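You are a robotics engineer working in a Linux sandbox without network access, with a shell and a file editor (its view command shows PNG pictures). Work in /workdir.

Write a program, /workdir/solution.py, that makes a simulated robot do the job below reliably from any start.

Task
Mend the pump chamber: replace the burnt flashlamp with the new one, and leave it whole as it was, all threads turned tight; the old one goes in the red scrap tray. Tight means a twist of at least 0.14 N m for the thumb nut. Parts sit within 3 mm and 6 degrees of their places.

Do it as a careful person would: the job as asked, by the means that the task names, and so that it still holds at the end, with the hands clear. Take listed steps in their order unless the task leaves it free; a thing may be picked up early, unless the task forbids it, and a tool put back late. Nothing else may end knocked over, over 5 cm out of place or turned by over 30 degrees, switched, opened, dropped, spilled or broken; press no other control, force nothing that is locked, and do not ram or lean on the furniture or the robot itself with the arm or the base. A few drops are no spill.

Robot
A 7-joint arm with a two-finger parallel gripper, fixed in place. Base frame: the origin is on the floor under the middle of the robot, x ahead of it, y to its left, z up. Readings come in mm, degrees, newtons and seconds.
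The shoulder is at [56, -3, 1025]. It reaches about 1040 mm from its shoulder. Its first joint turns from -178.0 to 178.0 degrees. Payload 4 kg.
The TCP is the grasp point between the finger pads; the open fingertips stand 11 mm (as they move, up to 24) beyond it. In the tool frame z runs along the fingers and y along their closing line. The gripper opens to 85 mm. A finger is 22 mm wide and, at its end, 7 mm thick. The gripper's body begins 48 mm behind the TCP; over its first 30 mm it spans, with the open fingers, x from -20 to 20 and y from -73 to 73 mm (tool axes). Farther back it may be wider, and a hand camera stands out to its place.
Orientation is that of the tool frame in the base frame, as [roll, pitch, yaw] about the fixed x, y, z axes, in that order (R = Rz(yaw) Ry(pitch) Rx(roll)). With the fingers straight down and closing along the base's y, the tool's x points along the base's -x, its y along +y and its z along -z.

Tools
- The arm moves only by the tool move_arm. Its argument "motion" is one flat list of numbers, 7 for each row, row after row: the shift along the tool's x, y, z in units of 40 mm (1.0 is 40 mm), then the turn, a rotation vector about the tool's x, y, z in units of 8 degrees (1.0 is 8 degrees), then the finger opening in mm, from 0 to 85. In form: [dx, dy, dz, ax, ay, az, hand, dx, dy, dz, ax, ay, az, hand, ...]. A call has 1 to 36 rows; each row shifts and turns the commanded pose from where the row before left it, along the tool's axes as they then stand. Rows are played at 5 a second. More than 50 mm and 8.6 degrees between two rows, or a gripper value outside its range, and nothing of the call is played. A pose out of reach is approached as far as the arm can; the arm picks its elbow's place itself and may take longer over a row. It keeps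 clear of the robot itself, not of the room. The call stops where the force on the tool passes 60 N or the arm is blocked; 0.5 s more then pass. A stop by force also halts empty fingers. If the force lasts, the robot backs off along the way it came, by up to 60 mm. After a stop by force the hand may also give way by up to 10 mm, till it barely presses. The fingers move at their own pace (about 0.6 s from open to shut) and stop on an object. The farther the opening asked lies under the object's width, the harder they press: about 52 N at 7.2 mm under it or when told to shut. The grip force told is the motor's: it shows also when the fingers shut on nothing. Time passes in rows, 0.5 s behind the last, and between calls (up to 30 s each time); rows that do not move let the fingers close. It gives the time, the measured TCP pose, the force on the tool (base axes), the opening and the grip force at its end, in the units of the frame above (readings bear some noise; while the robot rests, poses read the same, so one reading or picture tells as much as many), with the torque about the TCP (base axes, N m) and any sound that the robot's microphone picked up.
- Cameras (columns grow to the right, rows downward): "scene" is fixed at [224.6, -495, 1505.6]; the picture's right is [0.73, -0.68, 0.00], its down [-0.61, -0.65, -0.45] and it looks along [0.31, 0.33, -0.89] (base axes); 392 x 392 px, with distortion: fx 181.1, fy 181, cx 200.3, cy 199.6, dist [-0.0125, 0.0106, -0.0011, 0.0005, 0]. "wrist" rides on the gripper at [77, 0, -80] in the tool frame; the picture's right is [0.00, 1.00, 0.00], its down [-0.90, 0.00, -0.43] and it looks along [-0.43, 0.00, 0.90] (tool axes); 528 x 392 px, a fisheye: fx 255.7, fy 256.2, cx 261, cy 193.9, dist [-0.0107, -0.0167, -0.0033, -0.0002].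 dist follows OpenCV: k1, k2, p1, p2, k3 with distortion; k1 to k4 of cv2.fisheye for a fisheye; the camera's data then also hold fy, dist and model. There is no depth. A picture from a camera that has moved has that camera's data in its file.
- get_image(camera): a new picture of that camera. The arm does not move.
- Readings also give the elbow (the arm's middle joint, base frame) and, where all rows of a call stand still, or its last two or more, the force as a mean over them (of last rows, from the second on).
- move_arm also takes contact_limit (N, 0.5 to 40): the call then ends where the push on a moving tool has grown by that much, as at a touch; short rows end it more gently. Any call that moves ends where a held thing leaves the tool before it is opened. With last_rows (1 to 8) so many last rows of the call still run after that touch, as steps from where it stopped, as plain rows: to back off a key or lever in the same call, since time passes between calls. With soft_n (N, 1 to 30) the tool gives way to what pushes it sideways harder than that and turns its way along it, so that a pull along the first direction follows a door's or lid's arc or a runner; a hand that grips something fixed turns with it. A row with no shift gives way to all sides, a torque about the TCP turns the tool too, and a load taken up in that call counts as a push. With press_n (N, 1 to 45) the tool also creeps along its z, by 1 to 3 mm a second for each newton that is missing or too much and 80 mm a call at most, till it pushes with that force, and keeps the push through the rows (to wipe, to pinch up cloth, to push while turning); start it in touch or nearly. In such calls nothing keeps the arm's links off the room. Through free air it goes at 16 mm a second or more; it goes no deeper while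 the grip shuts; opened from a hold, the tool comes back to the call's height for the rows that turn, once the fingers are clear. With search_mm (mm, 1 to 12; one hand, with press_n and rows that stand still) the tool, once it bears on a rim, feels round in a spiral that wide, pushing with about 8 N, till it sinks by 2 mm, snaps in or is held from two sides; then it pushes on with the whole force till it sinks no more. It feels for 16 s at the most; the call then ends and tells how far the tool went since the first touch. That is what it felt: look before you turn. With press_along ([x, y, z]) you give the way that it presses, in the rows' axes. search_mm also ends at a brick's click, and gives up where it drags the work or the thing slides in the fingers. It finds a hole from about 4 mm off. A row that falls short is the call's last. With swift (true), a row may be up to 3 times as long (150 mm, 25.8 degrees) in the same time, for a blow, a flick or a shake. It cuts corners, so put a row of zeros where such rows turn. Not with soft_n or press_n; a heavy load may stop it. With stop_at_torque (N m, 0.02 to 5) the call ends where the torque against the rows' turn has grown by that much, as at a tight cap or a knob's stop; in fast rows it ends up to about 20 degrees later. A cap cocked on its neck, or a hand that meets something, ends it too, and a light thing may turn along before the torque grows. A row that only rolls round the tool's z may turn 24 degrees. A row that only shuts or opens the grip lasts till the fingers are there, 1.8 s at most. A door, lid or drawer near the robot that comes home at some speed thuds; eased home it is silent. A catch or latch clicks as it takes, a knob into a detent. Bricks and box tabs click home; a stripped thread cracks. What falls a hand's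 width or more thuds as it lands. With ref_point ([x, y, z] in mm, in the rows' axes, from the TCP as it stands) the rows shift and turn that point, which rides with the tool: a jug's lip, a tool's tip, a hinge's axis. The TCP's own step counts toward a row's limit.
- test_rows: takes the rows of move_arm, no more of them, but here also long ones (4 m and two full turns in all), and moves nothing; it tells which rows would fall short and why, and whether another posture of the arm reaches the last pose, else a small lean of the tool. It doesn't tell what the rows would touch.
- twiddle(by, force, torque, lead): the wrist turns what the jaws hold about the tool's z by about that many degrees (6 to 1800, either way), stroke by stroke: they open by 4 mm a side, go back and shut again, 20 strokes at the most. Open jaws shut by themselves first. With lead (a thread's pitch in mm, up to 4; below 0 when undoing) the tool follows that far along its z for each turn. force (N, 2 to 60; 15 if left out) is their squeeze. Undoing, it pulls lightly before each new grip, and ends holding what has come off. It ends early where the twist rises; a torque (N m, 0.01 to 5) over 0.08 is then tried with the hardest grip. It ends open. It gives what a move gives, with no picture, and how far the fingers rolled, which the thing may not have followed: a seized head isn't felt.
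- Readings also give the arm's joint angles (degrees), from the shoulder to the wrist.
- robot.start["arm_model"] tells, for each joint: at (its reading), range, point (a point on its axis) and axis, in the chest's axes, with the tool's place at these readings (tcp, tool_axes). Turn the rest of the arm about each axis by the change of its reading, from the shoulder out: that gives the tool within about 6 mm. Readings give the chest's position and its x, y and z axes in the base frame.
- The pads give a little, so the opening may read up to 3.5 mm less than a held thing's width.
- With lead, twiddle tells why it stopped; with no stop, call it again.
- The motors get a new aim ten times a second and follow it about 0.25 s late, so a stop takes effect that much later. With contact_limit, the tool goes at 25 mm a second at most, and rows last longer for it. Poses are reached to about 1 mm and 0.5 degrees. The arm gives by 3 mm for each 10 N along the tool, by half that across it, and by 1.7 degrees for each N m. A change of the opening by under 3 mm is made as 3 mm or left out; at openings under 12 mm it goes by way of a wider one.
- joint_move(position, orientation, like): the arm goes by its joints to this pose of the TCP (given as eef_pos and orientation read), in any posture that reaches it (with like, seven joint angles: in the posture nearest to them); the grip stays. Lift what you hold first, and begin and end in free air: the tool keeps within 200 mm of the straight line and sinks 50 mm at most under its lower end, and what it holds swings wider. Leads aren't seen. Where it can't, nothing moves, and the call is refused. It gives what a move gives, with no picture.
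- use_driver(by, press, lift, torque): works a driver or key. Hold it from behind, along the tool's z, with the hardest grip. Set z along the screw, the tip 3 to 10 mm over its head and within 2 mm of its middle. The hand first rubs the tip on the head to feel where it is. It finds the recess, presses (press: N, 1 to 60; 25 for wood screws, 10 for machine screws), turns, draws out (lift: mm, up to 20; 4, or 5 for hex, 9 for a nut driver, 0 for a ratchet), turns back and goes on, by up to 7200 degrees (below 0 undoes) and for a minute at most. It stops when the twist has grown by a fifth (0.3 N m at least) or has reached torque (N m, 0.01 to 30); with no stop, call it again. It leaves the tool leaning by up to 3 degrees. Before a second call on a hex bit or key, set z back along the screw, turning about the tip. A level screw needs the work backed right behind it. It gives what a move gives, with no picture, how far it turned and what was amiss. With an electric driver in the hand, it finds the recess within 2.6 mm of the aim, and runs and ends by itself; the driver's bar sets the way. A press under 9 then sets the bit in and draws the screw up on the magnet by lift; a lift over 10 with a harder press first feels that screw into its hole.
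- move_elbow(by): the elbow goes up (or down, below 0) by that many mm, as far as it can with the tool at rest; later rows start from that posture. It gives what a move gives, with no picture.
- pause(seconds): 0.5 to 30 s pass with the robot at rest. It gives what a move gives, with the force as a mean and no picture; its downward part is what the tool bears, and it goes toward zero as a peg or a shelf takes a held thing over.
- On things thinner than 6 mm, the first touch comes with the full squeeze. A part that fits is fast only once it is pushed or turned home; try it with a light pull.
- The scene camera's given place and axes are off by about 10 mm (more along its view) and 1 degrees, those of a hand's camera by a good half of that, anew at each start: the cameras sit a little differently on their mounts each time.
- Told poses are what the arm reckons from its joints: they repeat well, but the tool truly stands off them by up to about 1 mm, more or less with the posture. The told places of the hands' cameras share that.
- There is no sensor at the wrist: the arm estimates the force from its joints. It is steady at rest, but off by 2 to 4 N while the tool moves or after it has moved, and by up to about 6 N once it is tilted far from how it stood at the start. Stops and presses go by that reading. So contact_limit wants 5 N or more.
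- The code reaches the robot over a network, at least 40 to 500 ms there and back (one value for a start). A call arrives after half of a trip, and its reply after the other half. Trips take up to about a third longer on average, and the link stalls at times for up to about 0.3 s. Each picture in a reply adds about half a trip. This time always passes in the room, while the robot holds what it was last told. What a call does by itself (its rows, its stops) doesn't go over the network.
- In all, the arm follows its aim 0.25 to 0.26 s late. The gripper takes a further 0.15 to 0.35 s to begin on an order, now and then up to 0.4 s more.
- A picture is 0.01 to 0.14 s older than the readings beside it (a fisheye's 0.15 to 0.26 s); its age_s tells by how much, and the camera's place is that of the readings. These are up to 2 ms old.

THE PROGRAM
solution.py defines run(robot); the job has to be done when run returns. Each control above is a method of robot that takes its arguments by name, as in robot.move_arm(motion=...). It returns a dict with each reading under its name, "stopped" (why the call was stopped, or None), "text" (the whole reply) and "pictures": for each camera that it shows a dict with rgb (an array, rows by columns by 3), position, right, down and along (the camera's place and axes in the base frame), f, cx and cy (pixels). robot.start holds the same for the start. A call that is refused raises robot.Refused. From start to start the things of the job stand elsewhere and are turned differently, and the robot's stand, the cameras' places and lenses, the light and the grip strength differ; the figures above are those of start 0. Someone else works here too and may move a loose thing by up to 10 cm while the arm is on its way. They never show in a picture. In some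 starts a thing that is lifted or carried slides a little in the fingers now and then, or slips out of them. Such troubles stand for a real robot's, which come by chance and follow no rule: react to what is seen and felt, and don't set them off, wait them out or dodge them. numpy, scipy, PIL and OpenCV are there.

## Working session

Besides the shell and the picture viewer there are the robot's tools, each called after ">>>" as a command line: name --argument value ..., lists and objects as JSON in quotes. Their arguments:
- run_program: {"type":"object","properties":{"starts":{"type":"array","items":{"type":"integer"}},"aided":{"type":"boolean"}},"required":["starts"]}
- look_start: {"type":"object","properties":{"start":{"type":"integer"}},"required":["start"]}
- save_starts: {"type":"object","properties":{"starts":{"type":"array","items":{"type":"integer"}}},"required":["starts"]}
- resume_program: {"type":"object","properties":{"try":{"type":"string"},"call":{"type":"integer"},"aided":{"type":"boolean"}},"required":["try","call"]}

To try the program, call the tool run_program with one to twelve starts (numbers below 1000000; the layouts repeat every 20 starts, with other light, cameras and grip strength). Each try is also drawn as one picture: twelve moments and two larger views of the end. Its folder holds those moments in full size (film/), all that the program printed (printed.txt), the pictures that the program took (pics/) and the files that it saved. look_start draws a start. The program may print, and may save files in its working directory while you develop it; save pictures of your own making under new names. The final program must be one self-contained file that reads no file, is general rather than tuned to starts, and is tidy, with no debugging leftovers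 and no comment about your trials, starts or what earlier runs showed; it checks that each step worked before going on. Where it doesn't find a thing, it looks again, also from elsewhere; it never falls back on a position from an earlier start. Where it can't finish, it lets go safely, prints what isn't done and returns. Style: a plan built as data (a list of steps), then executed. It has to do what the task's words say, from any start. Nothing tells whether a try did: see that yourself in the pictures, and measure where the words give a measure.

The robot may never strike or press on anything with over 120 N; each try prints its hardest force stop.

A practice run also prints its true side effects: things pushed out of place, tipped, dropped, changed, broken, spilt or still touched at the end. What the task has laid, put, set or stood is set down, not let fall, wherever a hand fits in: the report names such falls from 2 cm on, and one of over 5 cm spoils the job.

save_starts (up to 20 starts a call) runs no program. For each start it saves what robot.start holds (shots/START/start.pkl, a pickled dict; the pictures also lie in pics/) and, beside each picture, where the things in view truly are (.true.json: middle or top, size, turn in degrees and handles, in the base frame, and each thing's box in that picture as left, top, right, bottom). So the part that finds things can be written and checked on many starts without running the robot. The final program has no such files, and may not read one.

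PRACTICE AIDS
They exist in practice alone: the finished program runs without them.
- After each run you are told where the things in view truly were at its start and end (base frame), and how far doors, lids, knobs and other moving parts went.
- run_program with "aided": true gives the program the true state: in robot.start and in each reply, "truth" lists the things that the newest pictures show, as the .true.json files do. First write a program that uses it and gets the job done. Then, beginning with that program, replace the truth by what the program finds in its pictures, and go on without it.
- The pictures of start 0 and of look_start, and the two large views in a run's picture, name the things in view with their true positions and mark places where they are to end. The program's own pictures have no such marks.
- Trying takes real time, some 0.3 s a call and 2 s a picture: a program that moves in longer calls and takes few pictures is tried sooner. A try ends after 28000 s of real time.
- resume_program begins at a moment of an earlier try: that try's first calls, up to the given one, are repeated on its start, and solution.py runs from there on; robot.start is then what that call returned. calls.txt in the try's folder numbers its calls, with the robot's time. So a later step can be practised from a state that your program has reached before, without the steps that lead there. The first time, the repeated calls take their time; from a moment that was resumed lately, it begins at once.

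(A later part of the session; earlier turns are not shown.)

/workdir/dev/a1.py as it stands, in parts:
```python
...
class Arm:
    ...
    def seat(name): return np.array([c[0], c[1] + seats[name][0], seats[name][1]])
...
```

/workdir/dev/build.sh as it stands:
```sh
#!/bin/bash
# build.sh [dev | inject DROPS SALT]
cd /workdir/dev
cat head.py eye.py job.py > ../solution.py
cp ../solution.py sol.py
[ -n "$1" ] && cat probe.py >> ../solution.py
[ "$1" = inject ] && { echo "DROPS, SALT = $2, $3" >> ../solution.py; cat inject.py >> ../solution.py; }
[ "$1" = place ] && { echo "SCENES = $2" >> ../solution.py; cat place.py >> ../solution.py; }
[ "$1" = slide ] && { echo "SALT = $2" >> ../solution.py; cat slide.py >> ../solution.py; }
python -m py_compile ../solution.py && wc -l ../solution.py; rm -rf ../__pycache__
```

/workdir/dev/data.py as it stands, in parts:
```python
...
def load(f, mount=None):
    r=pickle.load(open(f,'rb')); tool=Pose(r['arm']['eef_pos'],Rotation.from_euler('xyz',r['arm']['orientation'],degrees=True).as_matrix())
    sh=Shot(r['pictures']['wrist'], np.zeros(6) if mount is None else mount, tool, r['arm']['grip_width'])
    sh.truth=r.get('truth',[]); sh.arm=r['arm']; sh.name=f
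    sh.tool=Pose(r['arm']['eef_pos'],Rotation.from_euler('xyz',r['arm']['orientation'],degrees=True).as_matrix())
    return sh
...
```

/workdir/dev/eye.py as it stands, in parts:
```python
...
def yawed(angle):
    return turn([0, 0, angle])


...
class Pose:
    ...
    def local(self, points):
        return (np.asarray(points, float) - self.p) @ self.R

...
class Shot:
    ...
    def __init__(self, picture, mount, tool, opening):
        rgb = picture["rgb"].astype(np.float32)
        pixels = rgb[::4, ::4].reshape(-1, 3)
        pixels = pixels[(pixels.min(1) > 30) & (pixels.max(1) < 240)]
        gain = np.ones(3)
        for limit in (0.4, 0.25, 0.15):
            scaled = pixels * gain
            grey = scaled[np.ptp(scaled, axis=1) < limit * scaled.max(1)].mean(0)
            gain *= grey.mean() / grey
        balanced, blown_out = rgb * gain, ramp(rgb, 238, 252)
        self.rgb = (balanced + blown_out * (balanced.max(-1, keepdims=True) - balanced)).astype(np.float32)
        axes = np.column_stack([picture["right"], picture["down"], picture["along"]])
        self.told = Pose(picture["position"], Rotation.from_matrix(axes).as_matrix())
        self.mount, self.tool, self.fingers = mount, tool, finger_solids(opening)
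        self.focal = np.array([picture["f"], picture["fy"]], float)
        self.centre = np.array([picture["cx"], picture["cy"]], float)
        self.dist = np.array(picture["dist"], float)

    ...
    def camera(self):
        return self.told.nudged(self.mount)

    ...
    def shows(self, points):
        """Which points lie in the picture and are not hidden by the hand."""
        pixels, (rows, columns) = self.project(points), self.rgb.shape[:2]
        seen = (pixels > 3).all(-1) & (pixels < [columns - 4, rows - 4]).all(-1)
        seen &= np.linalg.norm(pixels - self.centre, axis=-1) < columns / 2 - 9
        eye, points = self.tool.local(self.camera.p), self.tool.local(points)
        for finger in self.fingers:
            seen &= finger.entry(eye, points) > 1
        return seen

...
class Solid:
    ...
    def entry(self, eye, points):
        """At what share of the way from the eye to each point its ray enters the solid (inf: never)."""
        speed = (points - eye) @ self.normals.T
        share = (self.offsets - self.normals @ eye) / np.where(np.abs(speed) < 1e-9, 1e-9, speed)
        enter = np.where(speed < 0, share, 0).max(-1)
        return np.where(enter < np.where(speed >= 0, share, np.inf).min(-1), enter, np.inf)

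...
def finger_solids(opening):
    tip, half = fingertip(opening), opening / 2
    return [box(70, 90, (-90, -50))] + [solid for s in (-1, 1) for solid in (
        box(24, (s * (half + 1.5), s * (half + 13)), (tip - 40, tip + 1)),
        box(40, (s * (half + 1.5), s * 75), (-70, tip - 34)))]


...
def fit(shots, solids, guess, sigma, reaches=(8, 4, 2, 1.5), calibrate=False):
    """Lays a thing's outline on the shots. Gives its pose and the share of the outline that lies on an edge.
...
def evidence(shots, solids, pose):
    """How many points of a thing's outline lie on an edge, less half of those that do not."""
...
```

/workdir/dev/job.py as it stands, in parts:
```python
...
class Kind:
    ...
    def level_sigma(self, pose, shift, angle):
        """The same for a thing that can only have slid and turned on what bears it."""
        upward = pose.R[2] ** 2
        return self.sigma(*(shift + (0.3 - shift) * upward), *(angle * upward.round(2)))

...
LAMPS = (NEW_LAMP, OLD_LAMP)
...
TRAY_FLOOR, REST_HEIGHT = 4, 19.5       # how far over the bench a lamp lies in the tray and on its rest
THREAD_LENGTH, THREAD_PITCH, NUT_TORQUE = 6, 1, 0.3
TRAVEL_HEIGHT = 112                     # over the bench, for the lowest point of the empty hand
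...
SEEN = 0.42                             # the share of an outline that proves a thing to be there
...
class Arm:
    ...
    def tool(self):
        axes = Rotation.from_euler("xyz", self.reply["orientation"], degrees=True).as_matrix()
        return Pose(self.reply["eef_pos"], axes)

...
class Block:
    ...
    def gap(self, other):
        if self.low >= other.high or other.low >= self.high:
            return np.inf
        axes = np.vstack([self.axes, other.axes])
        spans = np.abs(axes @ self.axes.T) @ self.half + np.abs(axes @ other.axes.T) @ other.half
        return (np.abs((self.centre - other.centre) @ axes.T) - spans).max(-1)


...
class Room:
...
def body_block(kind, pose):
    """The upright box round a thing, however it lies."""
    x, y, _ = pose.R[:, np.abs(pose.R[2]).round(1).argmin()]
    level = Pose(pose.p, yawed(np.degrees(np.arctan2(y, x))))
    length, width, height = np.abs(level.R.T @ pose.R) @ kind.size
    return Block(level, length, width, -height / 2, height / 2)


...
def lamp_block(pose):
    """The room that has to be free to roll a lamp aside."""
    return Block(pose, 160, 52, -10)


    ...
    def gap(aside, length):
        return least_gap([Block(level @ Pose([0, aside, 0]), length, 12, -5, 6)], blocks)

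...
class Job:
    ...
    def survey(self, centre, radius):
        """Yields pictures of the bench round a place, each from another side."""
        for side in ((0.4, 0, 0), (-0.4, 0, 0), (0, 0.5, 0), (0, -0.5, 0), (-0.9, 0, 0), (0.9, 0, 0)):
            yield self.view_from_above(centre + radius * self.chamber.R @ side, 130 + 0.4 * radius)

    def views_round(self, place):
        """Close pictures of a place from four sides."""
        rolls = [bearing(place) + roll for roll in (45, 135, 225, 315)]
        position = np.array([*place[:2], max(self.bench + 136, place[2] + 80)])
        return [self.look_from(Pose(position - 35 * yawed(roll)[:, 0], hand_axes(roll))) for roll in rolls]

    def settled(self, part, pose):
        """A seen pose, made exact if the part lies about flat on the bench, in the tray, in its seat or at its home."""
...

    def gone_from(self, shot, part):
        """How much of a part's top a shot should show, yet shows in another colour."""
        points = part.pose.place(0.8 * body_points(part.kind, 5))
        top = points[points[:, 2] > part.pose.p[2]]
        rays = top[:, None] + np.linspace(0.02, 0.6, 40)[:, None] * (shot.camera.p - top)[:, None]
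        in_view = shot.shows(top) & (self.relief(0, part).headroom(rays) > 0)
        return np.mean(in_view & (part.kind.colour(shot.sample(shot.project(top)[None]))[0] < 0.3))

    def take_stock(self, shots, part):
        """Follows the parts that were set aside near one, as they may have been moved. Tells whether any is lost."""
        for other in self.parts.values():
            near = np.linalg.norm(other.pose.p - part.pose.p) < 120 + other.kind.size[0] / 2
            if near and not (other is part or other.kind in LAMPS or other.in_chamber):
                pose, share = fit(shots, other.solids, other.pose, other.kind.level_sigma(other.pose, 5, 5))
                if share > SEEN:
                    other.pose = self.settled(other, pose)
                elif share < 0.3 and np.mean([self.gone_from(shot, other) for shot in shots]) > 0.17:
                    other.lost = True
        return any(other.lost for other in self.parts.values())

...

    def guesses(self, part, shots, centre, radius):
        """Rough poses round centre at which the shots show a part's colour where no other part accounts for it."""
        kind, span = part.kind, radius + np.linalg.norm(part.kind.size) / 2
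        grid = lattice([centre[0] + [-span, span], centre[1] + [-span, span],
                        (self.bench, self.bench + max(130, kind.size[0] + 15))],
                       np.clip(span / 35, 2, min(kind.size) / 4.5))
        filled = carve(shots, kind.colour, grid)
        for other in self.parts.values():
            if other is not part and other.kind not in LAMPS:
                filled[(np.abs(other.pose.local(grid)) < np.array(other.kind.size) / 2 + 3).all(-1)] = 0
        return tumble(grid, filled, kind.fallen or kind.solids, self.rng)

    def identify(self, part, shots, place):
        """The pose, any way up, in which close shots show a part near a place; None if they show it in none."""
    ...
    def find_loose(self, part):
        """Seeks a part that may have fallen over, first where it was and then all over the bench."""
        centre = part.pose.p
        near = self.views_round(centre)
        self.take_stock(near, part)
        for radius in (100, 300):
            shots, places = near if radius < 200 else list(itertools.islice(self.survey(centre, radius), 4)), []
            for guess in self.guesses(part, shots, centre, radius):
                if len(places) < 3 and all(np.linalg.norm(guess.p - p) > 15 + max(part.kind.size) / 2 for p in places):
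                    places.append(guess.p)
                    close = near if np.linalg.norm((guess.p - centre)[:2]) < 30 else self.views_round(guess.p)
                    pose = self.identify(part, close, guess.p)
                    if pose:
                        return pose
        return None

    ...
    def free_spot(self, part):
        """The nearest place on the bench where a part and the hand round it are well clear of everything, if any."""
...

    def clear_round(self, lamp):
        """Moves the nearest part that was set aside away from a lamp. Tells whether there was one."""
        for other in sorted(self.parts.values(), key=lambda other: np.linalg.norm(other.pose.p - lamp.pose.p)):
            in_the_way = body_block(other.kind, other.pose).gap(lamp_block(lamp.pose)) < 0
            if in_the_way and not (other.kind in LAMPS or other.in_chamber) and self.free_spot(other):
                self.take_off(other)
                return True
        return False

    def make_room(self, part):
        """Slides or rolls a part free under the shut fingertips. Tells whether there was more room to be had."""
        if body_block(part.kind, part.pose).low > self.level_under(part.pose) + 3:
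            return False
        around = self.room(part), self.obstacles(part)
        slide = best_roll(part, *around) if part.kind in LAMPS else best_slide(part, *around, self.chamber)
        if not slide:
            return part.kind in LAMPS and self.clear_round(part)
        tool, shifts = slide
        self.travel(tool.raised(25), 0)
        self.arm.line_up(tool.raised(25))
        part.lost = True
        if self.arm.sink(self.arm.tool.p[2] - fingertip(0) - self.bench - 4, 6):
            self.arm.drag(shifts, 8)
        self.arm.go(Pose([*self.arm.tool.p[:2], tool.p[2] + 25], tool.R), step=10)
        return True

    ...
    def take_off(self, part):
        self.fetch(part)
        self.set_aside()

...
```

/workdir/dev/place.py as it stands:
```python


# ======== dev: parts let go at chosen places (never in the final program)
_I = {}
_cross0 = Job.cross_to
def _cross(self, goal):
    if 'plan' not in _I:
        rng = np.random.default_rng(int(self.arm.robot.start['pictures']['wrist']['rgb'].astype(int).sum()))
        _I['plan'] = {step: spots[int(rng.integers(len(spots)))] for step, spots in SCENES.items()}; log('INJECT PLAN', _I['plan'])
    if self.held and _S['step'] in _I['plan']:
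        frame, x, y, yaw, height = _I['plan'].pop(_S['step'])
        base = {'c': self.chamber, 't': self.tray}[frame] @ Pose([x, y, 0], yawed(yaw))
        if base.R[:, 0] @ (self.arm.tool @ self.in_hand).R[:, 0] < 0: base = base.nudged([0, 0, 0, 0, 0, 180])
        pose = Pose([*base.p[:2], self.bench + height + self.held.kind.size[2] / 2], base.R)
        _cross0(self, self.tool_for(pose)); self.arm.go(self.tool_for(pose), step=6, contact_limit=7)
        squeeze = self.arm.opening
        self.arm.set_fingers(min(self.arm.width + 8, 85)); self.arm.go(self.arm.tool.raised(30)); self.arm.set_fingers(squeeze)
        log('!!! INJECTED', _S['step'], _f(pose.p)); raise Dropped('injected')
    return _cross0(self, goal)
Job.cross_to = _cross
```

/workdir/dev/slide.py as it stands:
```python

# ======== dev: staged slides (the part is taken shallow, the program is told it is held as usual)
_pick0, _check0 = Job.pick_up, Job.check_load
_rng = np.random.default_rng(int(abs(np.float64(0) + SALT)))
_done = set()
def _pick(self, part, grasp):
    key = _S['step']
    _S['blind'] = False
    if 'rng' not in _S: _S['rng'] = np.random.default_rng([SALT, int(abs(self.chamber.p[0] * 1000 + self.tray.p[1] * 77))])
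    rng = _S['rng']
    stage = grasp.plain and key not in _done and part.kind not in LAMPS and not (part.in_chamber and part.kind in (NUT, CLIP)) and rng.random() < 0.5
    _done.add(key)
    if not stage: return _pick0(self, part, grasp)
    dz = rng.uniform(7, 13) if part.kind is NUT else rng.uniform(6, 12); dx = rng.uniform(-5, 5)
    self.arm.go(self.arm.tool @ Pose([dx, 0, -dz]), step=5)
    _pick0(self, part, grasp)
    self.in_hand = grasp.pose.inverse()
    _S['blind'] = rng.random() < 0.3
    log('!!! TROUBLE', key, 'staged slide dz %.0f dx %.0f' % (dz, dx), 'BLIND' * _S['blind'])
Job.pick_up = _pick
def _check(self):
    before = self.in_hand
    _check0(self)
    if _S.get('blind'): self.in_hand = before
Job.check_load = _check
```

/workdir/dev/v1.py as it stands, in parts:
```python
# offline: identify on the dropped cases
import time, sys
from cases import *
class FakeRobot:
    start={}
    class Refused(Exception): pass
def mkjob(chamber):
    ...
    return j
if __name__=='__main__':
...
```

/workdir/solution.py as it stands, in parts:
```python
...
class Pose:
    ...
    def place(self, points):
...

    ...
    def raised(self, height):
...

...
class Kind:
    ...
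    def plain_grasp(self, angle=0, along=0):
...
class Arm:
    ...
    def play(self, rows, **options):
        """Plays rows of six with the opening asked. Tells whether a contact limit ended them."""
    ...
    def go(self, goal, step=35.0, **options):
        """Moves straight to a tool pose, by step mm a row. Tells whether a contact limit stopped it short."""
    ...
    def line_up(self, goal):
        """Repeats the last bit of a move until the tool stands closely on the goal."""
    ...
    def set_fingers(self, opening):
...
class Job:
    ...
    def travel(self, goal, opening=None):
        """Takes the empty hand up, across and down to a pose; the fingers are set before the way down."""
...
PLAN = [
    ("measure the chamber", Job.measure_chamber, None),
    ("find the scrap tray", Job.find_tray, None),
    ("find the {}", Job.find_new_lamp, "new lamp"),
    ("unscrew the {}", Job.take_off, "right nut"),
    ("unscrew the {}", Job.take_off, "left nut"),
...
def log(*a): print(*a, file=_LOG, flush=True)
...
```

```bash
cd /workdir/dev && python - <<'E'
s=open('eye.py').read()
s=s.replace('''        self.mount, self.tool, self.fingers = mount, tool, finger_solids(opening)
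''','''        self.mount, self.screens = mount, [(tool, finger_solids(opening))]     # what may stand in the way of the view
''')
s=s.replace('''        """Which points lie in the picture and are not hidden by the hand."""''','''        """Which points lie in the picture and are not hidden by a screen."""''')
s=s.replace('''        eye, points = self.tool.local(self.camera.p), self.tool.local(points)
        for finger in self.fingers:
            seen &= finger.entry(eye, points) > 1
''','''        for pose, solids in self.screens:
            eye, targets = pose.local(self.camera.p), pose.local(points)
            for solid in solids:
                seen &= solid.entry(eye, targets) > 1
''')
open('eye.py','w').write(s)
s=open('job.py').read()
s=s.replace('''    def guesses(self, part, shots, centre, radius):
''','''    def set_aside_near(self, part):
        """The other parts that stand on the bench round one, the nearest first."""
        apart = {other: np.linalg.norm(other.pose.p - part.pose.p) for other in self.parts.values()
                 if not (other is part or other.kind in LAMPS or other.in_chamber)}
        return sorted((other for other in apart if apart[other] < 120 + other.kind.size[0] / 2), key=apart.get)

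    def screened(self, shots, part):
        """The shots, told of the neighbours that may hide a part."""
        for shot, other in itertools.product(shots, self.set_aside_near(part)):
            shot.screens += [(other.pose, other.kind.fallen or other.kind.solids)] * (not other.lost)
        return shots

    def guesses(self, part, shots, centre, radius):
''')
s=s.replace('''        for other in self.parts.values():
            near = np.linalg.norm(other.pose.p - part.pose.p) < 120 + other.kind.size[0] / 2
            if near and not (other is part or other.kind in LAMPS or other.in_chamber):
                pose, share = fit(shots, other.solids, other.pose, other.kind.level_sigma(other.pose, 5, 5))
                if share > SEEN:
                    other.pose = self.settled(other, pose)
                elif share < 0.3 and np.mean([self.gone_from(shot, other) for shot in shots]) > 0.17:
                    other.lost = True
''','''        for other in self.set_aside_near(part):
            pose, share = fit(shots, other.solids, other.pose, other.kind.level_sigma(other.pose, 5, 5))
            if share > SEEN:
                other.pose = self.settled(other, pose)
            elif share < 0.3 and np.mean([self.gone_from(shot, other) for shot in shots]) > 0.17:
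                other.lost = True
''')
s=s.replace('''        self.take_stock(near, part)
        for radius in (100, 300):
            shots, places = near if radius < 200 else list(itertools.islice(self.survey(centre, radius), 4)), []
            for guess in self.guesses(part, shots, centre, radius):
                if len(places) < 3 and all(np.linalg.norm(guess.p - p) > 15 + max(part.kind.size) / 2 for p in places):
                    places.append(guess.p)
                    close = near if np.linalg.norm((guess.p - centre)[:2]) < 30 else self.views_round(guess.p)
                    pose = self.identify(part, close, guess.p)
''','''        self.take_stock(near, part)
        self.screened(near, part)
        for radius in (100, 300):
            shots, places = near if radius < 200 else list(itertools.islice(self.survey(centre, radius), 4)), []
            for guess in self.guesses(part, shots, centre, radius):
                if len(places) < 3 and all(np.linalg.norm(guess.p - p) > 15 + max(part.kind.size) / 2 for p in places):
                    places.append(guess.p)
                    far = np.linalg.norm((guess.p - centre)[:2]) > 30
                    pose = self.identify(part, self.screened(self.views_round(guess.p), part) if far else near, guess.p)
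''')
open('job.py','w').write(s)
E
./build.sh && cat > t459.py <<'E'
from v1 import *
D='/workdir/runs/034_start459/'
def shots(a,b): return [load(glob.glob(D+'%03d_*.pkl'%i)[0]) for i in range(a,b+1)]
for a in (51,59,83,107):
  for scr in (0,1):
    sh=shots(a,a+3); j=mkjob(sh[0].chamber); p=j.parts
    p['hood'].pose=Pose([478.4,34.7,920.5],yawed(92.7)); p['cover'].pose=Pose([404,40.6,924.5],yawed(89.9))
    p['left nut'].pose=Pose([460,-200,911]); p['right nut'].pose=Pose([460,-160,911])
    part=p['left clip']; part.pose=Pose([475,113,969] if a==51 else [475.5,91.2,909.5],yawed(90))
    j.take_stock(sh,part) if 0 else None
    if scr: j.screened(sh,part)
    t0=time.time(); g=j.guesses(part,sh,part.pose.p,100); t1=time.time()
    places=[]
    for q in g:
        if len(places)<3 and all(np.linalg.norm(q.p-x)>31 for x in places): places.append(q.p)
    f0=sol.fit; best=[]
    def f(*a,**k):
        r=f0(*a,**k); best.append((round(evidence(a[0],a[1],r[0])),round(r[1],2))); return r
    sol.fit=f
    pose=j.identify(part,sh,np.array([475,92,912.])); sol.fit=f0
    print(a,scr,np.round(places).tolist(),'%.1f %.1fs'%(t1-t0,time.time()-t1),pose and (np.round(pose.p,1),round(pose.tilt),np.round(pose.R[:,2],2)),sorted(best)[-3:],flush=True)
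E
python t459.py
```

```text
1740 ../solution.pyTraceback (most recent call last):
  File "/workdir/dev/t459.py", line 20, in <module>
    pose=j.identify(part,sh,np.array([475,92,912.])); sol.fit=f0
  File "/workdir/dev/sol.py", line 1199, in identify
    weigh(guess)
    ~~~~~^^^^^^^
  File "/workdir/dev/sol.py", line 1193, in weigh
    flat = kind.laid_flat(pose, self.level_under(pose))
                                ~~~~~~~~~~~~~~~~^^^^^^
  File "/workdir/dev/sol.py", line 1124, in level_under
    return self.bench + TRAY_FLOOR * self.over_tray(pose.p)
                                     ~~~~~~~~~~~~~~^^^^^^^^
  File "/workdir/dev/sol.py", line 1121, in over_tray
    return (np.abs(self.tray.local(points)[..., :2]) < np.array(TRAY.size[:2]) / 2).all()
                   ^^^^^^^^^^^^^^^
AttributeError: 'NoneType' object has no attribute 'local'
```

```bash
cd /workdir/dev && grep -h "scrap tray\|new flash" ../runs/034_start459/log.txt | head -3; sed -i 's/    part=p\[.left clip.\]/    j.tray=Pose([460,-300,911],yawed(90)); part=p["left clip"]/' t459.py && python t459.py
```

```text
        truth ('new flashlamp', (423.0, -255.0, 926.0), -101.0, 0)
        truth ('red scrap tray', (568.0, -242.0, 904.0), -82.0, None)
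        truth ('scrap tray', (568.0, -242.0, 911.0), -82.0, 0)
51 0 [[470.0, 99.0, 919.0], [564.0, -2.0, 1005.0], [521.0, 29.0, 1016.0]] 1.6 4.8s (array([475.8,  90.7, 911.2]), 89, array([-0.81, -0.59,  0.02])) [(28, np.float64(0.42)), (30, np.float64(0.36)), (56, np.float64(0.42))]
51 1 [[470.0, 97.0, 916.0], [564.0, -2.0, 1007.0], [524.0, 29.0, 1016.0]] 2.2 6.1s (array([475.8,  90.7, 911.2]), 89, array([-0.81, -0.59,  0.02])) [(58, np.float64(0.44)), (73, np.float64(0.58)), (103, np.float64(0.59))]
59 0 [[562.0, -17.0, 985.0], [471.0, 98.0, 919.0], [519.0, -20.0, 1002.0]] 1.6 5.1s None [(49, np.float64(0.4)), (52, np.float64(0.4)), (59, np.float64(0.39))]
59 1 [[471.0, 97.0, 916.0], [563.0, -17.0, 986.0], [520.0, -20.0, 1002.0]] 2.1 5.4s (array([475.4,  91.1, 910.1]), 90, array([-0.81, -0.59, -0.  ])) [(20, np.float64(0.28)), (55, np.float64(0.44)), (98, np.float64(0.58))]
83 0 [[563.0, -17.0, 986.0], [470.0, 98.0, 919.0], [509.0, -20.0, 1012.0]] 1.4 4.6s None [(17, np.float64(0.35)), (50, np.float64(0.37)), (52, np.float64(0.39))]
83 1 [[471.0, 97.0, 917.0], [562.0, -17.0, 985.0], [519.0, -20.0, 1003.0]] 2.2 6.2s (array([475.6,  91.1, 910.1]), 90, array([-0.81, -0.59, -0.  ])) [(54, np.float64(0.43)), (98, np.float64(0.57)), (101, np.float64(0.58))]
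107 0 [[563.0, -17.0, 986.0], [470.0, 99.0, 919.0], [519.0, -20.0, 1002.0]] 1.7 5.4s (array([475.4,  91. , 910.1]), 90, array([-0.81, -0.59, -0.  ])) [(20, np.float64(0.35)), (56, np.float64(0.42)), (59, np.float64(0.39))]
107 1 [[471.0, 96.0, 916.0], [562.0, -17.0, 985.0], [519.0, -20.0, 1003.0]] 2.3 6.1s (array([475.6,  90.9, 911. ]), 88, array([-0.8 , -0.6 ,  0.03])) [(63, np.float64(0.44)), (104, np.float64(0.62)), (118, np.float64(0.59))]
```

```bash
cd /workdir/dev && python - <<'E'
s=open('job.py').read()
old=s[s.index('    def set_aside_near(self, part):'):s.index('    def guesses(self, part, shots, centre, radius):')]
s=s.replace(old,'')
s=s.replace('''    def gone_from(self, shot, part):
''','''    def neighbours(self, part, place):
        """The other parts that were set aside round a place, the nearest first."""
        apart = {other: np.linalg.norm(other.pose.p - place) for other in self.parts.values()
                 if not (other is part or other.kind in LAMPS or other.in_chamber)}
        return sorted((other for other in apart if apart[other] < 120 + other.kind.size[0] / 2), key=apart.get)

    def screened(self, shots, part, place):
        """The shots, told of the neighbours that may hide a part at a place."""
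        for shot in shots:
            shot.screens += [(other.pose, other.kind.fallen or other.kind.solids)
                             for other in self.neighbours(part, place) if not other.lost]
        return shots

    def gone_from(self, shot, part):
''')
s=s.replace('for other in self.set_aside_near(part):\n            pose, share','for other in self.neighbours(part, part.pose.p):\n            pose, share')
s=s.replace('''        self.screened(near, part)
''','''        self.screened(near, part, centre)
''')
s=s.replace('''                    far = np.linalg.norm((guess.p - centre)[:2]) > 30
                    pose = self.identify(part, self.screened(self.views_round(guess.p), part) if far else near, guess.p)
''','''                    nearby = np.linalg.norm((guess.p - centre)[:2]) < 30
                    close = near if nearby else self.screened(self.views_round(guess.p), part, guess.p)
                    pose = self.identify(part, close, guess.p)
''')
old=s[s.index('    def clear_round(self, lamp):'):s.index('    def make_room(self, part):')]
s=s.replace(old,'''    def clear_round(self, part):
        """Moves the nearest taller neighbour away from a part. Tells whether there was one."""
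        body = body_block(part.kind, part.pose)
        for other in self.neighbours(part, part.pose.p):
            block = body_block(other.kind, other.pose)
            in_the_way = block.gap(lamp_block(part.pose)) < 0 if part.kind in LAMPS else block.gap(body) < 12
            if in_the_way and block.high > body.high + 3 and self.free_spot(other):
                self.take_off(other)
                return True
        return False

''')
s=s.replace('''            return part.kind in LAMPS and self.clear_round(part)
''','''            return self.clear_round(part)
''')
s=s.replace("THREAD_LENGTH, THREAD_PITCH, NUT_TORQUE = 6, 1, 0.3","THREAD_LENGTH, THREAD_PITCH = 6, 1\nNUT_TORQUE = 0.45                       # well over what counts as tight, as the arm feels a twist only roughly")
open('job.py','w').write(s)
E
./build.sh; diff job_v7.py job.py; cat place.py; grep -h "SCENES = " ../runs/02[78]_start*/solution.py | sort -u | cut -c1-600
```

```text
1745 ../solution.py
113c113,114
< THREAD_LENGTH, THREAD_PITCH, NUT_TORQUE = 6, 1, 0.3
---
> THREAD_LENGTH, THREAD_PITCH = 6, 1
> NUT_TORQUE = 0.45                       # well over what counts as tight, as the arm feels a twist only roughly
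677a679,691
>     def neighbours(self, part, place):
>         """The other parts that were set aside round a place, the nearest first."""
>         apart = {other: np.linalg.norm(other.pose.p - place) for other in self.parts.values()
>                  if not (other is part or other.kind in LAMPS or other.in_chamber)}
>         return sorted((other for other in apart if apart[other] < 120 + other.kind.size[0] / 2), key=apart.get)
> 
>     def screened(self, shots, part, place):
>         """The shots, told of the neighbours that may hide a part at a place."""
>         for shot in shots:
>             shot.screens += [(other.pose, other.kind.fallen or other.kind.solids)
>                              for other in self.neighbours(part, place) if not other.lost]
>         return shots
> 
688,695c702,707
<         for other in self.parts.values():
<             near = np.linalg.norm(other.pose.p - part.pose.p) < 120 + other.kind.size[0] / 2
<             if near and not (other is part or other.kind in LAMPS or other.in_chamber):
<                 pose, share = fit(shots, other.solids, other.pose, other.kind.level_sigma(other.pose, 5, 5))
<                 if share > SEEN:
<                     other.pose = self.settled(other, pose)
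<                 elif share < 0.3 and np.mean([self.gone_from(shot, other) for shot in shots]) > 0.17:
<                     other.lost = True
---
>         for other in self.neighbours(part, part.pose.p):
>             pose, share = fit(shots, other.solids, other.pose, other.kind.level_sigma(other.pose, 5, 5))
>             if share > SEEN:
>                 other.pose = self.settled(other, pose)
>             elif share < 0.3 and np.mean([self.gone_from(shot, other) for shot in shots]) > 0.17:
>                 other.lost = True
755a768
>         self.screened(near, part, centre)
761c774,775
<                     close = near if np.linalg.norm((guess.p - centre)[:2]) < 30 else self.views_round(guess.p)
---
>                     nearby = np.linalg.norm((guess.p - centre)[:2]) < 30
>                     close = near if nearby else self.screened(self.views_round(guess.p), part, guess.p)
911,915c925,931
<     def clear_round(self, lamp):
<         """Moves the nearest part that was set aside away from a lamp. Tells whether there was one."""
<         for other in sorted(self.parts.values(), key=lambda other: np.linalg.norm(other.pose.p - lamp.pose.p)):
<             in_the_way = body_block(other.kind, other.pose).gap(lamp_block(lamp.pose)) < 0
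<             if in_the_way and not (other.kind in LAMPS or other.in_chamber) and self.free_spot(other):
---
>     def clear_round(self, part):
>         """Moves the nearest taller neighbour away from a part. Tells whether there was one."""
>         body = body_block(part.kind, part.pose)
>         for other in self.neighbours(part, part.pose.p):
>             block = body_block(other.kind, other.pose)
>             in_the_way = block.gap(lamp_block(part.pose)) < 0 if part.kind in LAMPS else block.gap(body) < 12
>             if in_the_way and block.high > body.high + 3 and self.free_spot(other):
927c943
<             return part.kind in LAMPS and self.clear_round(part)
---
>             return self.clear_round(part)


# ======== dev: parts let go at chosen places (never in the final program)
_I = {}
_cross0 = Job.cross_to
def _cross(self, goal):
    if 'plan' not in _I:
        rng = np.random.default_rng(int(self.arm.robot.start['pictures']['wrist']['rgb'].astype(int).sum()))
        _I['plan'] = {step: spots[int(rng.integers(len(spots)))] for step, spots in SCENES.items()}; log('INJECT PLAN', _I['plan'])
    if self.held and _S['step'] in _I['plan']:
        frame, x, y, yaw, height = _I['plan'].pop(_S['step'])
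        base = {'c': self.chamber, 't': self.tray}[frame] @ Pose([x, y, 0], yawed(yaw))
        if base.R[:, 0] @ (self.arm.tool @ self.in_hand).R[:, 0] < 0: base = base.nudged([0, 0, 0, 0, 0, 180])
        pose = Pose([*base.p[:2], self.bench + height + self.held.kind.size[2] / 2], base.R)
        _cross0(self, self.tool_for(pose)); self.arm.go(self.tool_for(pose), step=6, contact_limit=7)
        squeeze = self.arm.opening
        self.arm.set_fingers(min(self.arm.width + 8, 85)); self.arm.go(self.arm.tool.raised(30)); self.arm.set_fingers(squeeze)
        log('!!! INJECTED', _S['step'], _f(pose.p)); raise Dropped('injected')
    return _cross0(self, goal)
Job.cross_to = _cross
SCENES = {'put_on-newlamp': [('c',0,42,0,28)], 'take_off-rightnut': [('t',0,0,0,6),('t',40,15,20,18)], 'take_off-hood': [('t',0,0,0,6),('t',20,5,10,12)], 'take_off-cover': [('c',-10,130,0,45),('c',0,60,15,50)]}
SCENES = {'put_on-newlamp': [('c',0,43,0,28),('c',-25,45,2,28)], 'take_off-leftclip': [('t',0,0,0,6),('t',40,15,20,12)]}
```

```bash
cd /workdir/dev && sed -i "s/base = {'c': self.chamber, 't': self.tray}\[frame\]/base = {'c': self.chamber, 't': self.tray, 'h': self.parts['hood'].pose, 'v': self.parts['cover'].pose, 'n': self.parts['right nut'].pose}[frame]/" place.py && cat > twist.py <<'E'


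# ======== dev: how much further each nut goes under the hardest grip after the job
def measure_twist(job, part):
    arm = job.arm; aim = part.seat @ part.kind.plain_grasp().pose
    job.travel(aim.raised(40), 36); arm.go(aim, step=5); arm.line_up(aim)
    arm.set_fingers(0); out = ['grip %.0f' % arm.reply['grasp_force']]
    for k in (0, 8, 16, 16):
        arm.play([np.array([0, 0, 0, 0, 0, k / 4 / 8])] * 4 + [np.zeros(6)] * 3)
        truth = arm.robot.get_image(camera='wrist')['truth']
        yaw = [t['yaw'] for t in truth if t['name'] == 'thumb nut' and np.linalg.norm(np.array(t['centre']) - part.seat.p) < 9]
        out.append('%s' % ('%.0f' % yaw[0] if yaw else '?'))
    log('TWIST', part.name, ' '.join(out))
    arm.set_fingers(36); arm.go(arm.tool.raised(40), step=10)
PLAN[-1:-1] = [('measure', measure_twist, 'left nut'), ('measure', measure_twist, 'right nut')]
E
./build.sh place "{'take_off-leftclip': [('h',52,0,0,42),('h',0,25,0,42),('h',10,-25,20,42),('h',-52,5,30,42),('h',54,-5,-40,42)], 'take_off-rightclip': [('v',-30,-34,0,50),('h',-52,0,0,42),('h',-20,-25,0,42),('v',20,-34,30,50)]}" && cat twist.py >> ../solution.py && python -m py_compile ../solution.py; rm -rf ../__pycache__
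```

```text
1823 ../solution.py
```

>>> run_program --starts '[444,463,446,448,470,471,472,473]' --aided true

```text
start 444: the program ran to its end; ended at 2033 s after 668 calls; force stops 0; side effects: none; picture: runs/036_start444/film.png
truly, at the start (base frame, mm): new flashlamp middle [473.0, -331.0, 926.0], turned -100.0 degrees; chamber cover middle [610.0, -10.0, 950.0], turned -90.0 degrees; thumb nut middle [610.0, 89.0, 984.0], turned -90.0 degrees; thumb nut middle [610.0, -109.0, 984.0], turned -90.0 degrees; red scrap tray top [632.0, -306.0, 904.0], turned -96.0 degrees; laser safety glasses middle [772.0, -30.0, 925.0], turned -80.0 degrees; lamp rest middle [473.0, -331.0, 914.0], turned -100.0 degrees
truly, at the end (base frame, mm): chamber cover middle [610.0, -11.0, 950.0], turned -90.0 degrees; thumb nut middle [610.0, 89.0, 984.0], turned 62.0 degrees; thumb nut middle [610.0, -109.0, 984.0], turned 57.0 degrees; burnt flashlamp middle [633.0, -305.0, 910.0], turned -96.0 degrees; red scrap tray top [632.0, -306.0, 904.0], turned -96.0 degrees; laser safety glasses middle [772.0, -30.0, 925.0], turned -80.0 degrees; lamp rest middle [475.0, -332.0, 914.0], turned -99.0 degrees; long steel post middle [720.0, -190.0, 952.0], turned -90.0 degrees
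truly, parts that move: laser power knob turns from 0 (shut) to 270 (open) degrees: 135 at the start, 135 to 135 on the way, 135 at the end; laser switch turns from 0 (shut) to 90 (open) degrees: 0 at the start, 0 to 0 on the way, 0 at the end; post holder thumbscrew turns from 0 (shut) to 360 (open) degrees: 0 at the start, 0 to 0 on the way, 0 at the end
The flashlamp is replaced, the chamber is whole and the burnt lamp lies in the scrap tray.

start 463: the program ran to its end; ended at 5569 s after 1750 calls; force stops 0; side effects: none; picture: runs/036_start463/film.png
truly, at the start (base frame, mm): new flashlamp middle [341.0, -405.0, 926.0], turned -87.0 degrees; chamber cover middle [510.0, -110.0, 950.0], turned -90.0 degrees; thumb nut middle [510.0, -11.0, 984.0], turned -90.0 degrees; thumb nut middle [510.0, -209.0, 984.0], turned -90.0 degrees; red scrap tray top [501.0, -427.0, 904.0], turned -114.0 degrees; laser safety glasses middle [672.0, -130.0, 925.0], turned -80.0 degrees
truly, at the end (base frame, mm): chamber cover middle [509.0, -110.0, 950.0], turned -90.0 degrees; thumb nut middle [510.0, -11.0, 984.0], turned 70.0 degrees; thumb nut middle [510.0, -209.0, 984.0], turned 55.0 degrees; burnt flashlamp middle [502.0, -428.0, 910.0], turned -114.0 degrees; red scrap tray top [501.0, -427.0, 904.0], turned -114.0 degrees; laser safety glasses middle [672.0, -130.0, 925.0], turned -80.0 degrees; lamp rest middle [341.0, -405.0, 914.0], turned -87.0 degrees; long steel post middle [620.0, -290.0, 952.0], turned -90.0 degrees
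truly, parts that move: laser power knob turns from 0 (shut) to 270 (open) degrees: 135 at the start, 135 to 135 on the way, 135 at the end; laser switch turns from 0 (shut) to 90 (open) degrees: 0 at the start, 0 to 0 on the way, 0 at the end; filter wheel turns from 0 (shut) to 270 (open) degrees: 0 at the start, 0 to 0 on the way, 0 at the end; post holder thumbscrew turns from 0 (shut) to 360 (open) degrees: 0 at the start, 0 to 0 on the way, 0 at the end
The flashlamp is replaced, the chamber is whole and the burnt lamp lies in the scrap tray.

start 446: the program ran to its end; ended at 2366 s after 697 calls; force stops 0; side effects: none; picture: runs/036_start446/film.png
truly, at the start (base frame, mm): new flashlamp middle [497.0, -334.0, 926.0], turned -88.0 degrees; chamber cover middle [660.0, -60.0, 950.0], turned -90.0 degrees; thumb nut middle [660.0, 39.0, 984.0], turned -90.0 degrees; red scrap tray top [655.0, -351.0, 904.0], turned -96.0 degrees
truly, at the end (base frame, mm): chamber cover middle [661.0, -60.0, 950.0], turned -90.0 degrees; thumb nut middle [660.0, 39.0, 984.0], turned 149.0 degrees; thumb nut middle [660.0, -159.0, 984.0], turned 64.0 degrees; burnt flashlamp middle [656.0, -349.0, 910.0], turned -96.0 degrees; red scrap tray top [655.0, -351.0, 904.0], turned -96.0 degrees; lamp rest middle [497.0, -334.0, 914.0], turned -88.0 degrees; laser safety glasses middle [822.0, -80.0, 925.0], turned -80.0 degrees; long steel post middle [770.0, -240.0, 952.0], turned -90.0 degrees; scrap tray middle [655.0, -351.0, 911.0], turned -96.0 degrees
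truly, parts that move: laser power knob turns from 0 (shut) to 270 (open) degrees: 135 at the start, 135 to 135 on the way, 135 at the end; laser switch turns from 0 (shut) to 90 (open) degrees: 0 at the start, 0 to 0 on the way, 0 at the end; filter wheel turns from 0 (shut) to 270 (open) degrees: 0 at the start, 0 to 0 on the way, 0 at the end; post holder thumbscrew turns from 0 (shut) to 360 (open) degrees: 0 at the start, 0 to 0 on the way, 0 at the end
The flashlamp is replaced, the chamber is whole and the burnt lamp lies in the scrap tray.

start 448: the program ran to its end; ended at 2239 s after 652 calls; force stops 0; side effects: none; picture: runs/036_start448/film.png
truly, at the start (base frame, mm): new flashlamp middle [403.0, -289.0, 926.0], turned -95.0 degrees; chamber cover middle [510.0, -10.0, 950.0], turned -90.0 degrees; thumb nut middle [510.0, 89.0, 984.0], turned -90.0 degrees; thumb nut middle [510.0, -109.0, 984.0], turned -90.0 degrees; red scrap tray top [531.0, -298.0, 904.0], turned -96.0 degrees; lamp rest middle [403.0, -289.0, 914.0], turned -95.0 degrees; scrap tray middle [531.0, -298.0, 911.0], turned -96.0 degrees; long steel post middle [620.0, -190.0, 952.0], turned -90.0 degrees
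truly, at the end (base frame, mm): chamber cover middle [510.0, -10.0, 950.0], turned -90.0 degrees; thumb nut middle [510.0, 89.0, 984.0], turned 59.0 degrees; thumb nut middle [510.0, -109.0, 984.0], turned 55.0 degrees; burnt flashlamp middle [531.0, -297.0, 910.0], turned -95.0 degrees; red scrap tray top [531.0, -298.0, 904.0], turned -96.0 degrees; lamp rest middle [401.0, -289.0, 914.0], turned -95.0 degrees; laser safety glasses middle [672.0, -30.0, 925.0], turned -80.0 degrees; long steel post middle [620.0, -190.0, 952.0], turned -90.0 degrees; scrap tray middle [531.0, -298.0, 911.0], turned -96.0 degrees
truly, parts that move: laser power knob turns from 0 (shut) to 270 (open) degrees: 135 at the start, 135 to 135 on the way, 135 at the end; laser switch turns from 0 (shut) to 90 (open) degrees: 0 at the start, 0 to 0 on the way, 0 at the end; post holder thumbscrew turns from 0 (shut) to 360 (open) degrees: 0 at the start, 0 to 0 on the way, 0 at the end
The flashlamp is replaced, the chamber is whole and the burnt lamp lies in the scrap tray.

start 470: the program ran to its end; ended at 1619 s after 457 calls; force stops 0; side effects: none; picture: runs/036_start470/film.png
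truly, at the start (base frame, mm): new flashlamp middle [484.0, -289.0, 926.0], turned -65.0 degrees; chamber cover middle [560.0, -10.0, 950.0], turned -90.0 degrees; thumb nut middle [560.0, 89.0, 984.0], turned -90.0 degrees; thumb nut middle [560.0, -109.0, 984.0], turned -90.0 degrees; red scrap tray top [432.0, -18.0, 905.0], turned -91.0 degrees; scrap tray middle [432.0, -18.0, 912.0], turned -91.0 degrees; lamp rest middle [484.0, -289.0, 914.0], turned -65.0 degrees; long steel post middle [670.0, -190.0, 952.0], turned -90.0 degrees; laser safety glasses middle [722.0, -30.0, 925.0], turned -80.0 degrees
truly, at the end (base frame, mm): new flashlamp middle [484.0, -289.0, 926.0], turned -65.0 degrees; reflector hood middle [397.0, -177.0, 921.0], turned -90.0 degrees; chamber cover middle [404.0, -373.0, 924.0], turned -90.0 degrees; thumb nut middle [557.0, -222.0, 910.0], turned 90.0 degrees; contact clip middle [560.0, -75.0, 954.0], turned -90.0 degrees; thumb nut middle [556.0, -181.0, 910.0], turned 166.0 degrees; burnt flashlamp middle [560.0, -10.0, 950.0], turned -90.0 degrees; red scrap tray top [432.0, -18.0, 905.0], turned -91.0 degrees; scrap tray middle [432.0, -18.0, 912.0], turned -91.0 degrees; lamp rest middle [484.0, -289.0, 914.0], turned -65.0 degrees; laser safety glasses middle [722.0, -30.0, 925.0], turned -80.0 degrees; long steel post middle [670.0, -190.0, 952.0], turned -90.0 degrees
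truly, parts that move: laser power knob turns from 0 (shut) to 270 (open) degrees: 135 at the start, 135 to 135 on the way, 135 at the end; laser switch turns from 0 (shut) to 90 (open) degrees: 0 at the start, 0 to 0 on the way, 0 at the end; post holder thumbscrew turns from 0 (shut) to 360 (open) degrees: 0 at the start, 0 to 0 on the way, 0 at the end; filter wheel turns from 0 (shut) to 270 (open) degrees: 0 at the start, 0 to 0 on the way, 0 at the end
Stopped, as the left clip is nowhere to be seen. Not done: pull off the left clip; pull off the right clip; lay the burnt lamp in the scrap tray; lay the new lamp in the chamber; snap on the right clip; snap on the left clip; put on the hood; put on the cover; screw the left nut tight; screw the right nut tight; see that the burnt lamp is still in the tray; measure; measure; take the hand away

start 471: the program ran to its end; ended at 3728 s after 764 calls; force stops 0; side effects: none; picture: runs/036_start471/film.png
truly, at the start (base frame, mm): new flashlamp middle [536.0, -306.0, 926.0], turned -107.0 degrees; chamber cover middle [660.0, -10.0, 950.0], turned -90.0 degrees; thumb nut middle [660.0, 89.0, 984.0], turned -90.0 degrees; thumb nut middle [660.0, -109.0, 984.0], turned -90.0 degrees; red scrap tray top [685.0, -301.0, 904.0], turned -87.0 degrees; lamp rest middle [536.0, -306.0, 914.0], turned -107.0 degrees
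truly, at the end (base frame, mm): chamber cover middle [660.0, -10.0, 950.0], turned -90.0 degrees; thumb nut middle [660.0, 89.0, 984.0], turned 172.0 degrees; thumb nut middle [660.0, -109.0, 984.0], turned 32.0 degrees; burnt flashlamp middle [686.0, -299.0, 910.0], turned -87.0 degrees; red scrap tray top [685.0, -301.0, 904.0], turned -87.0 degrees; lamp rest middle [536.0, -306.0, 914.0], turned -107.0 degrees; laser safety glasses middle [822.0, -30.0, 925.0], turned -80.0 degrees; long steel post middle [770.0, -190.0, 952.0], turned -90.0 degrees; scrap tray middle [685.0, -301.0, 911.0], turned -87.0 degrees
truly, parts that move: laser power knob turns from 0 (shut) to 270 (open) degrees: 135 at the start, 135 to 135 on the way, 135 at the end; laser switch turns from 0 (shut) to 90 (open) degrees: 0 at the start, 0 to 0 on the way, 0 at the end; filter wheel turns from 0 (shut) to 270 (open) degrees: 0 at the start, 0 to 0 on the way, 0 at the end; post holder thumbscrew turns from 0 (shut) to 360 (open) degrees: 0 at the start, 0 to 0 on the way, 0 at the end
The flashlamp is replaced, the chamber is whole and the burnt lamp lies in the scrap tray.

start 472: the program ran to its end; ended at 3304 s after 1031 calls; force stops 0; side effects: none; picture: runs/036_start472/film.png
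truly, at the start (base frame, mm): new flashlamp middle [533.0, -176.0, 926.0], turned -84.0 degrees; chamber cover middle [660.0, 90.0, 950.0], turned -90.0 degrees; thumb nut middle [660.0, 189.0, 984.0], turned -90.0 degrees; red scrap tray top [671.0, -185.0, 904.0], turned -91.0 degrees; lamp rest middle [533.0, -176.0, 914.0], turned -84.0 degrees; scrap tray middle [671.0, -185.0, 911.0], turned -91.0 degrees
truly, at the end (base frame, mm): chamber cover middle [660.0, 90.0, 950.0], turned -90.0 degrees; thumb nut middle [660.0, 189.0, 984.0], turned 44.0 degrees; thumb nut middle [660.0, -9.0, 984.0], turned 56.0 degrees; burnt flashlamp middle [672.0, -188.0, 910.0], turned -91.0 degrees; red scrap tray top [671.0, -185.0, 904.0], turned -91.0 degrees; lamp rest middle [535.0, -176.0, 914.0], turned -84.0 degrees; laser safety glasses middle [822.0, 70.0, 925.0], turned -80.0 degrees; long steel post middle [770.0, -90.0, 952.0], turned -90.0 degrees; scrap tray middle [671.0, -185.0, 911.0], turned -91.0 degrees
truly, parts that move: laser power knob turns from 0 (shut) to 270 (open) degrees: 135 at the start, 135 to 135 on the way, 135 at the end; laser switch turns from 0 (shut) to 90 (open) degrees: 0 at the start, 0 to 0 on the way, 0 at the end; filter wheel turns from 0 (shut) to 270 (open) degrees: 0 at the start, 0 to 0 on the way, 0 at the end; post holder thumbscrew turns from 0 (shut) to 360 (open) degrees: 0 at the start, 0 to 0 on the way, 0 at the end
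The flashlamp is replaced, the chamber is whole and the burnt lamp lies in the scrap tray.

start 473: the program ran to its end; ended at 2947 s after 832 calls; force stops 0; side effects: none; picture: runs/036_start473/film.png
truly, at the start (base frame, mm): new flashlamp middle [419.0, -366.0, 926.0], turned -95.0 degrees; chamber cover middle [560.0, -110.0, 950.0], turned -90.0 degrees; thumb nut middle [560.0, -11.0, 984.0], turned -90.0 degrees; thumb nut middle [560.0, -209.0, 984.0], turned -90.0 degrees; red scrap tray top [589.0, -405.0, 904.0], turned -91.0 degrees; lamp rest middle [419.0, -366.0, 914.0], turned -95.0 degrees; laser safety glasses middle [722.0, -130.0, 925.0], turned -80.0 degrees; long steel post middle [670.0, -290.0, 952.0], turned -90.0 degrees; scrap tray middle [589.0, -405.0, 911.0], turned -91.0 degrees
truly, at the end (base frame, mm): chamber cover middle [560.0, -111.0, 950.0], turned -90.0 degrees; thumb nut middle [560.0, -11.0, 984.0], turned 25.0 degrees; thumb nut middle [560.0, -209.0, 984.0], turned 46.0 degrees; burnt flashlamp middle [589.0, -405.0, 910.0], turned -90.0 degrees; red scrap tray top [589.0, -405.0, 904.0], turned -91.0 degrees; lamp rest middle [419.0, -366.0, 914.0], turned -95.0 degrees; laser safety glasses middle [722.0, -130.0, 925.0], turned -80.0 degrees; long steel post middle [670.0, -290.0, 952.0], turned -90.0 degrees
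truly, parts that move: laser power knob turns from 0 (shut) to 270 (open) degrees: 135 at the start, 135 to 135 on the way, 135 at the end; laser switch turns from 0 (shut) to 90 (open) degrees: 0 at the start, 0 to 0 on the way, 0 at the end; filter wheel turns from 0 (shut) to 270 (open) degrees: 0 at the start, 0 to 0 on the way, 0 at the end; post holder thumbscrew turns from 0 (shut) to 360 (open) degrees: 0 at the start, 0 to 0 on the way, 0 at the end
The flashlamp is replaced, the chamber is whole and the burnt lamp lies in the scrap tray.
```

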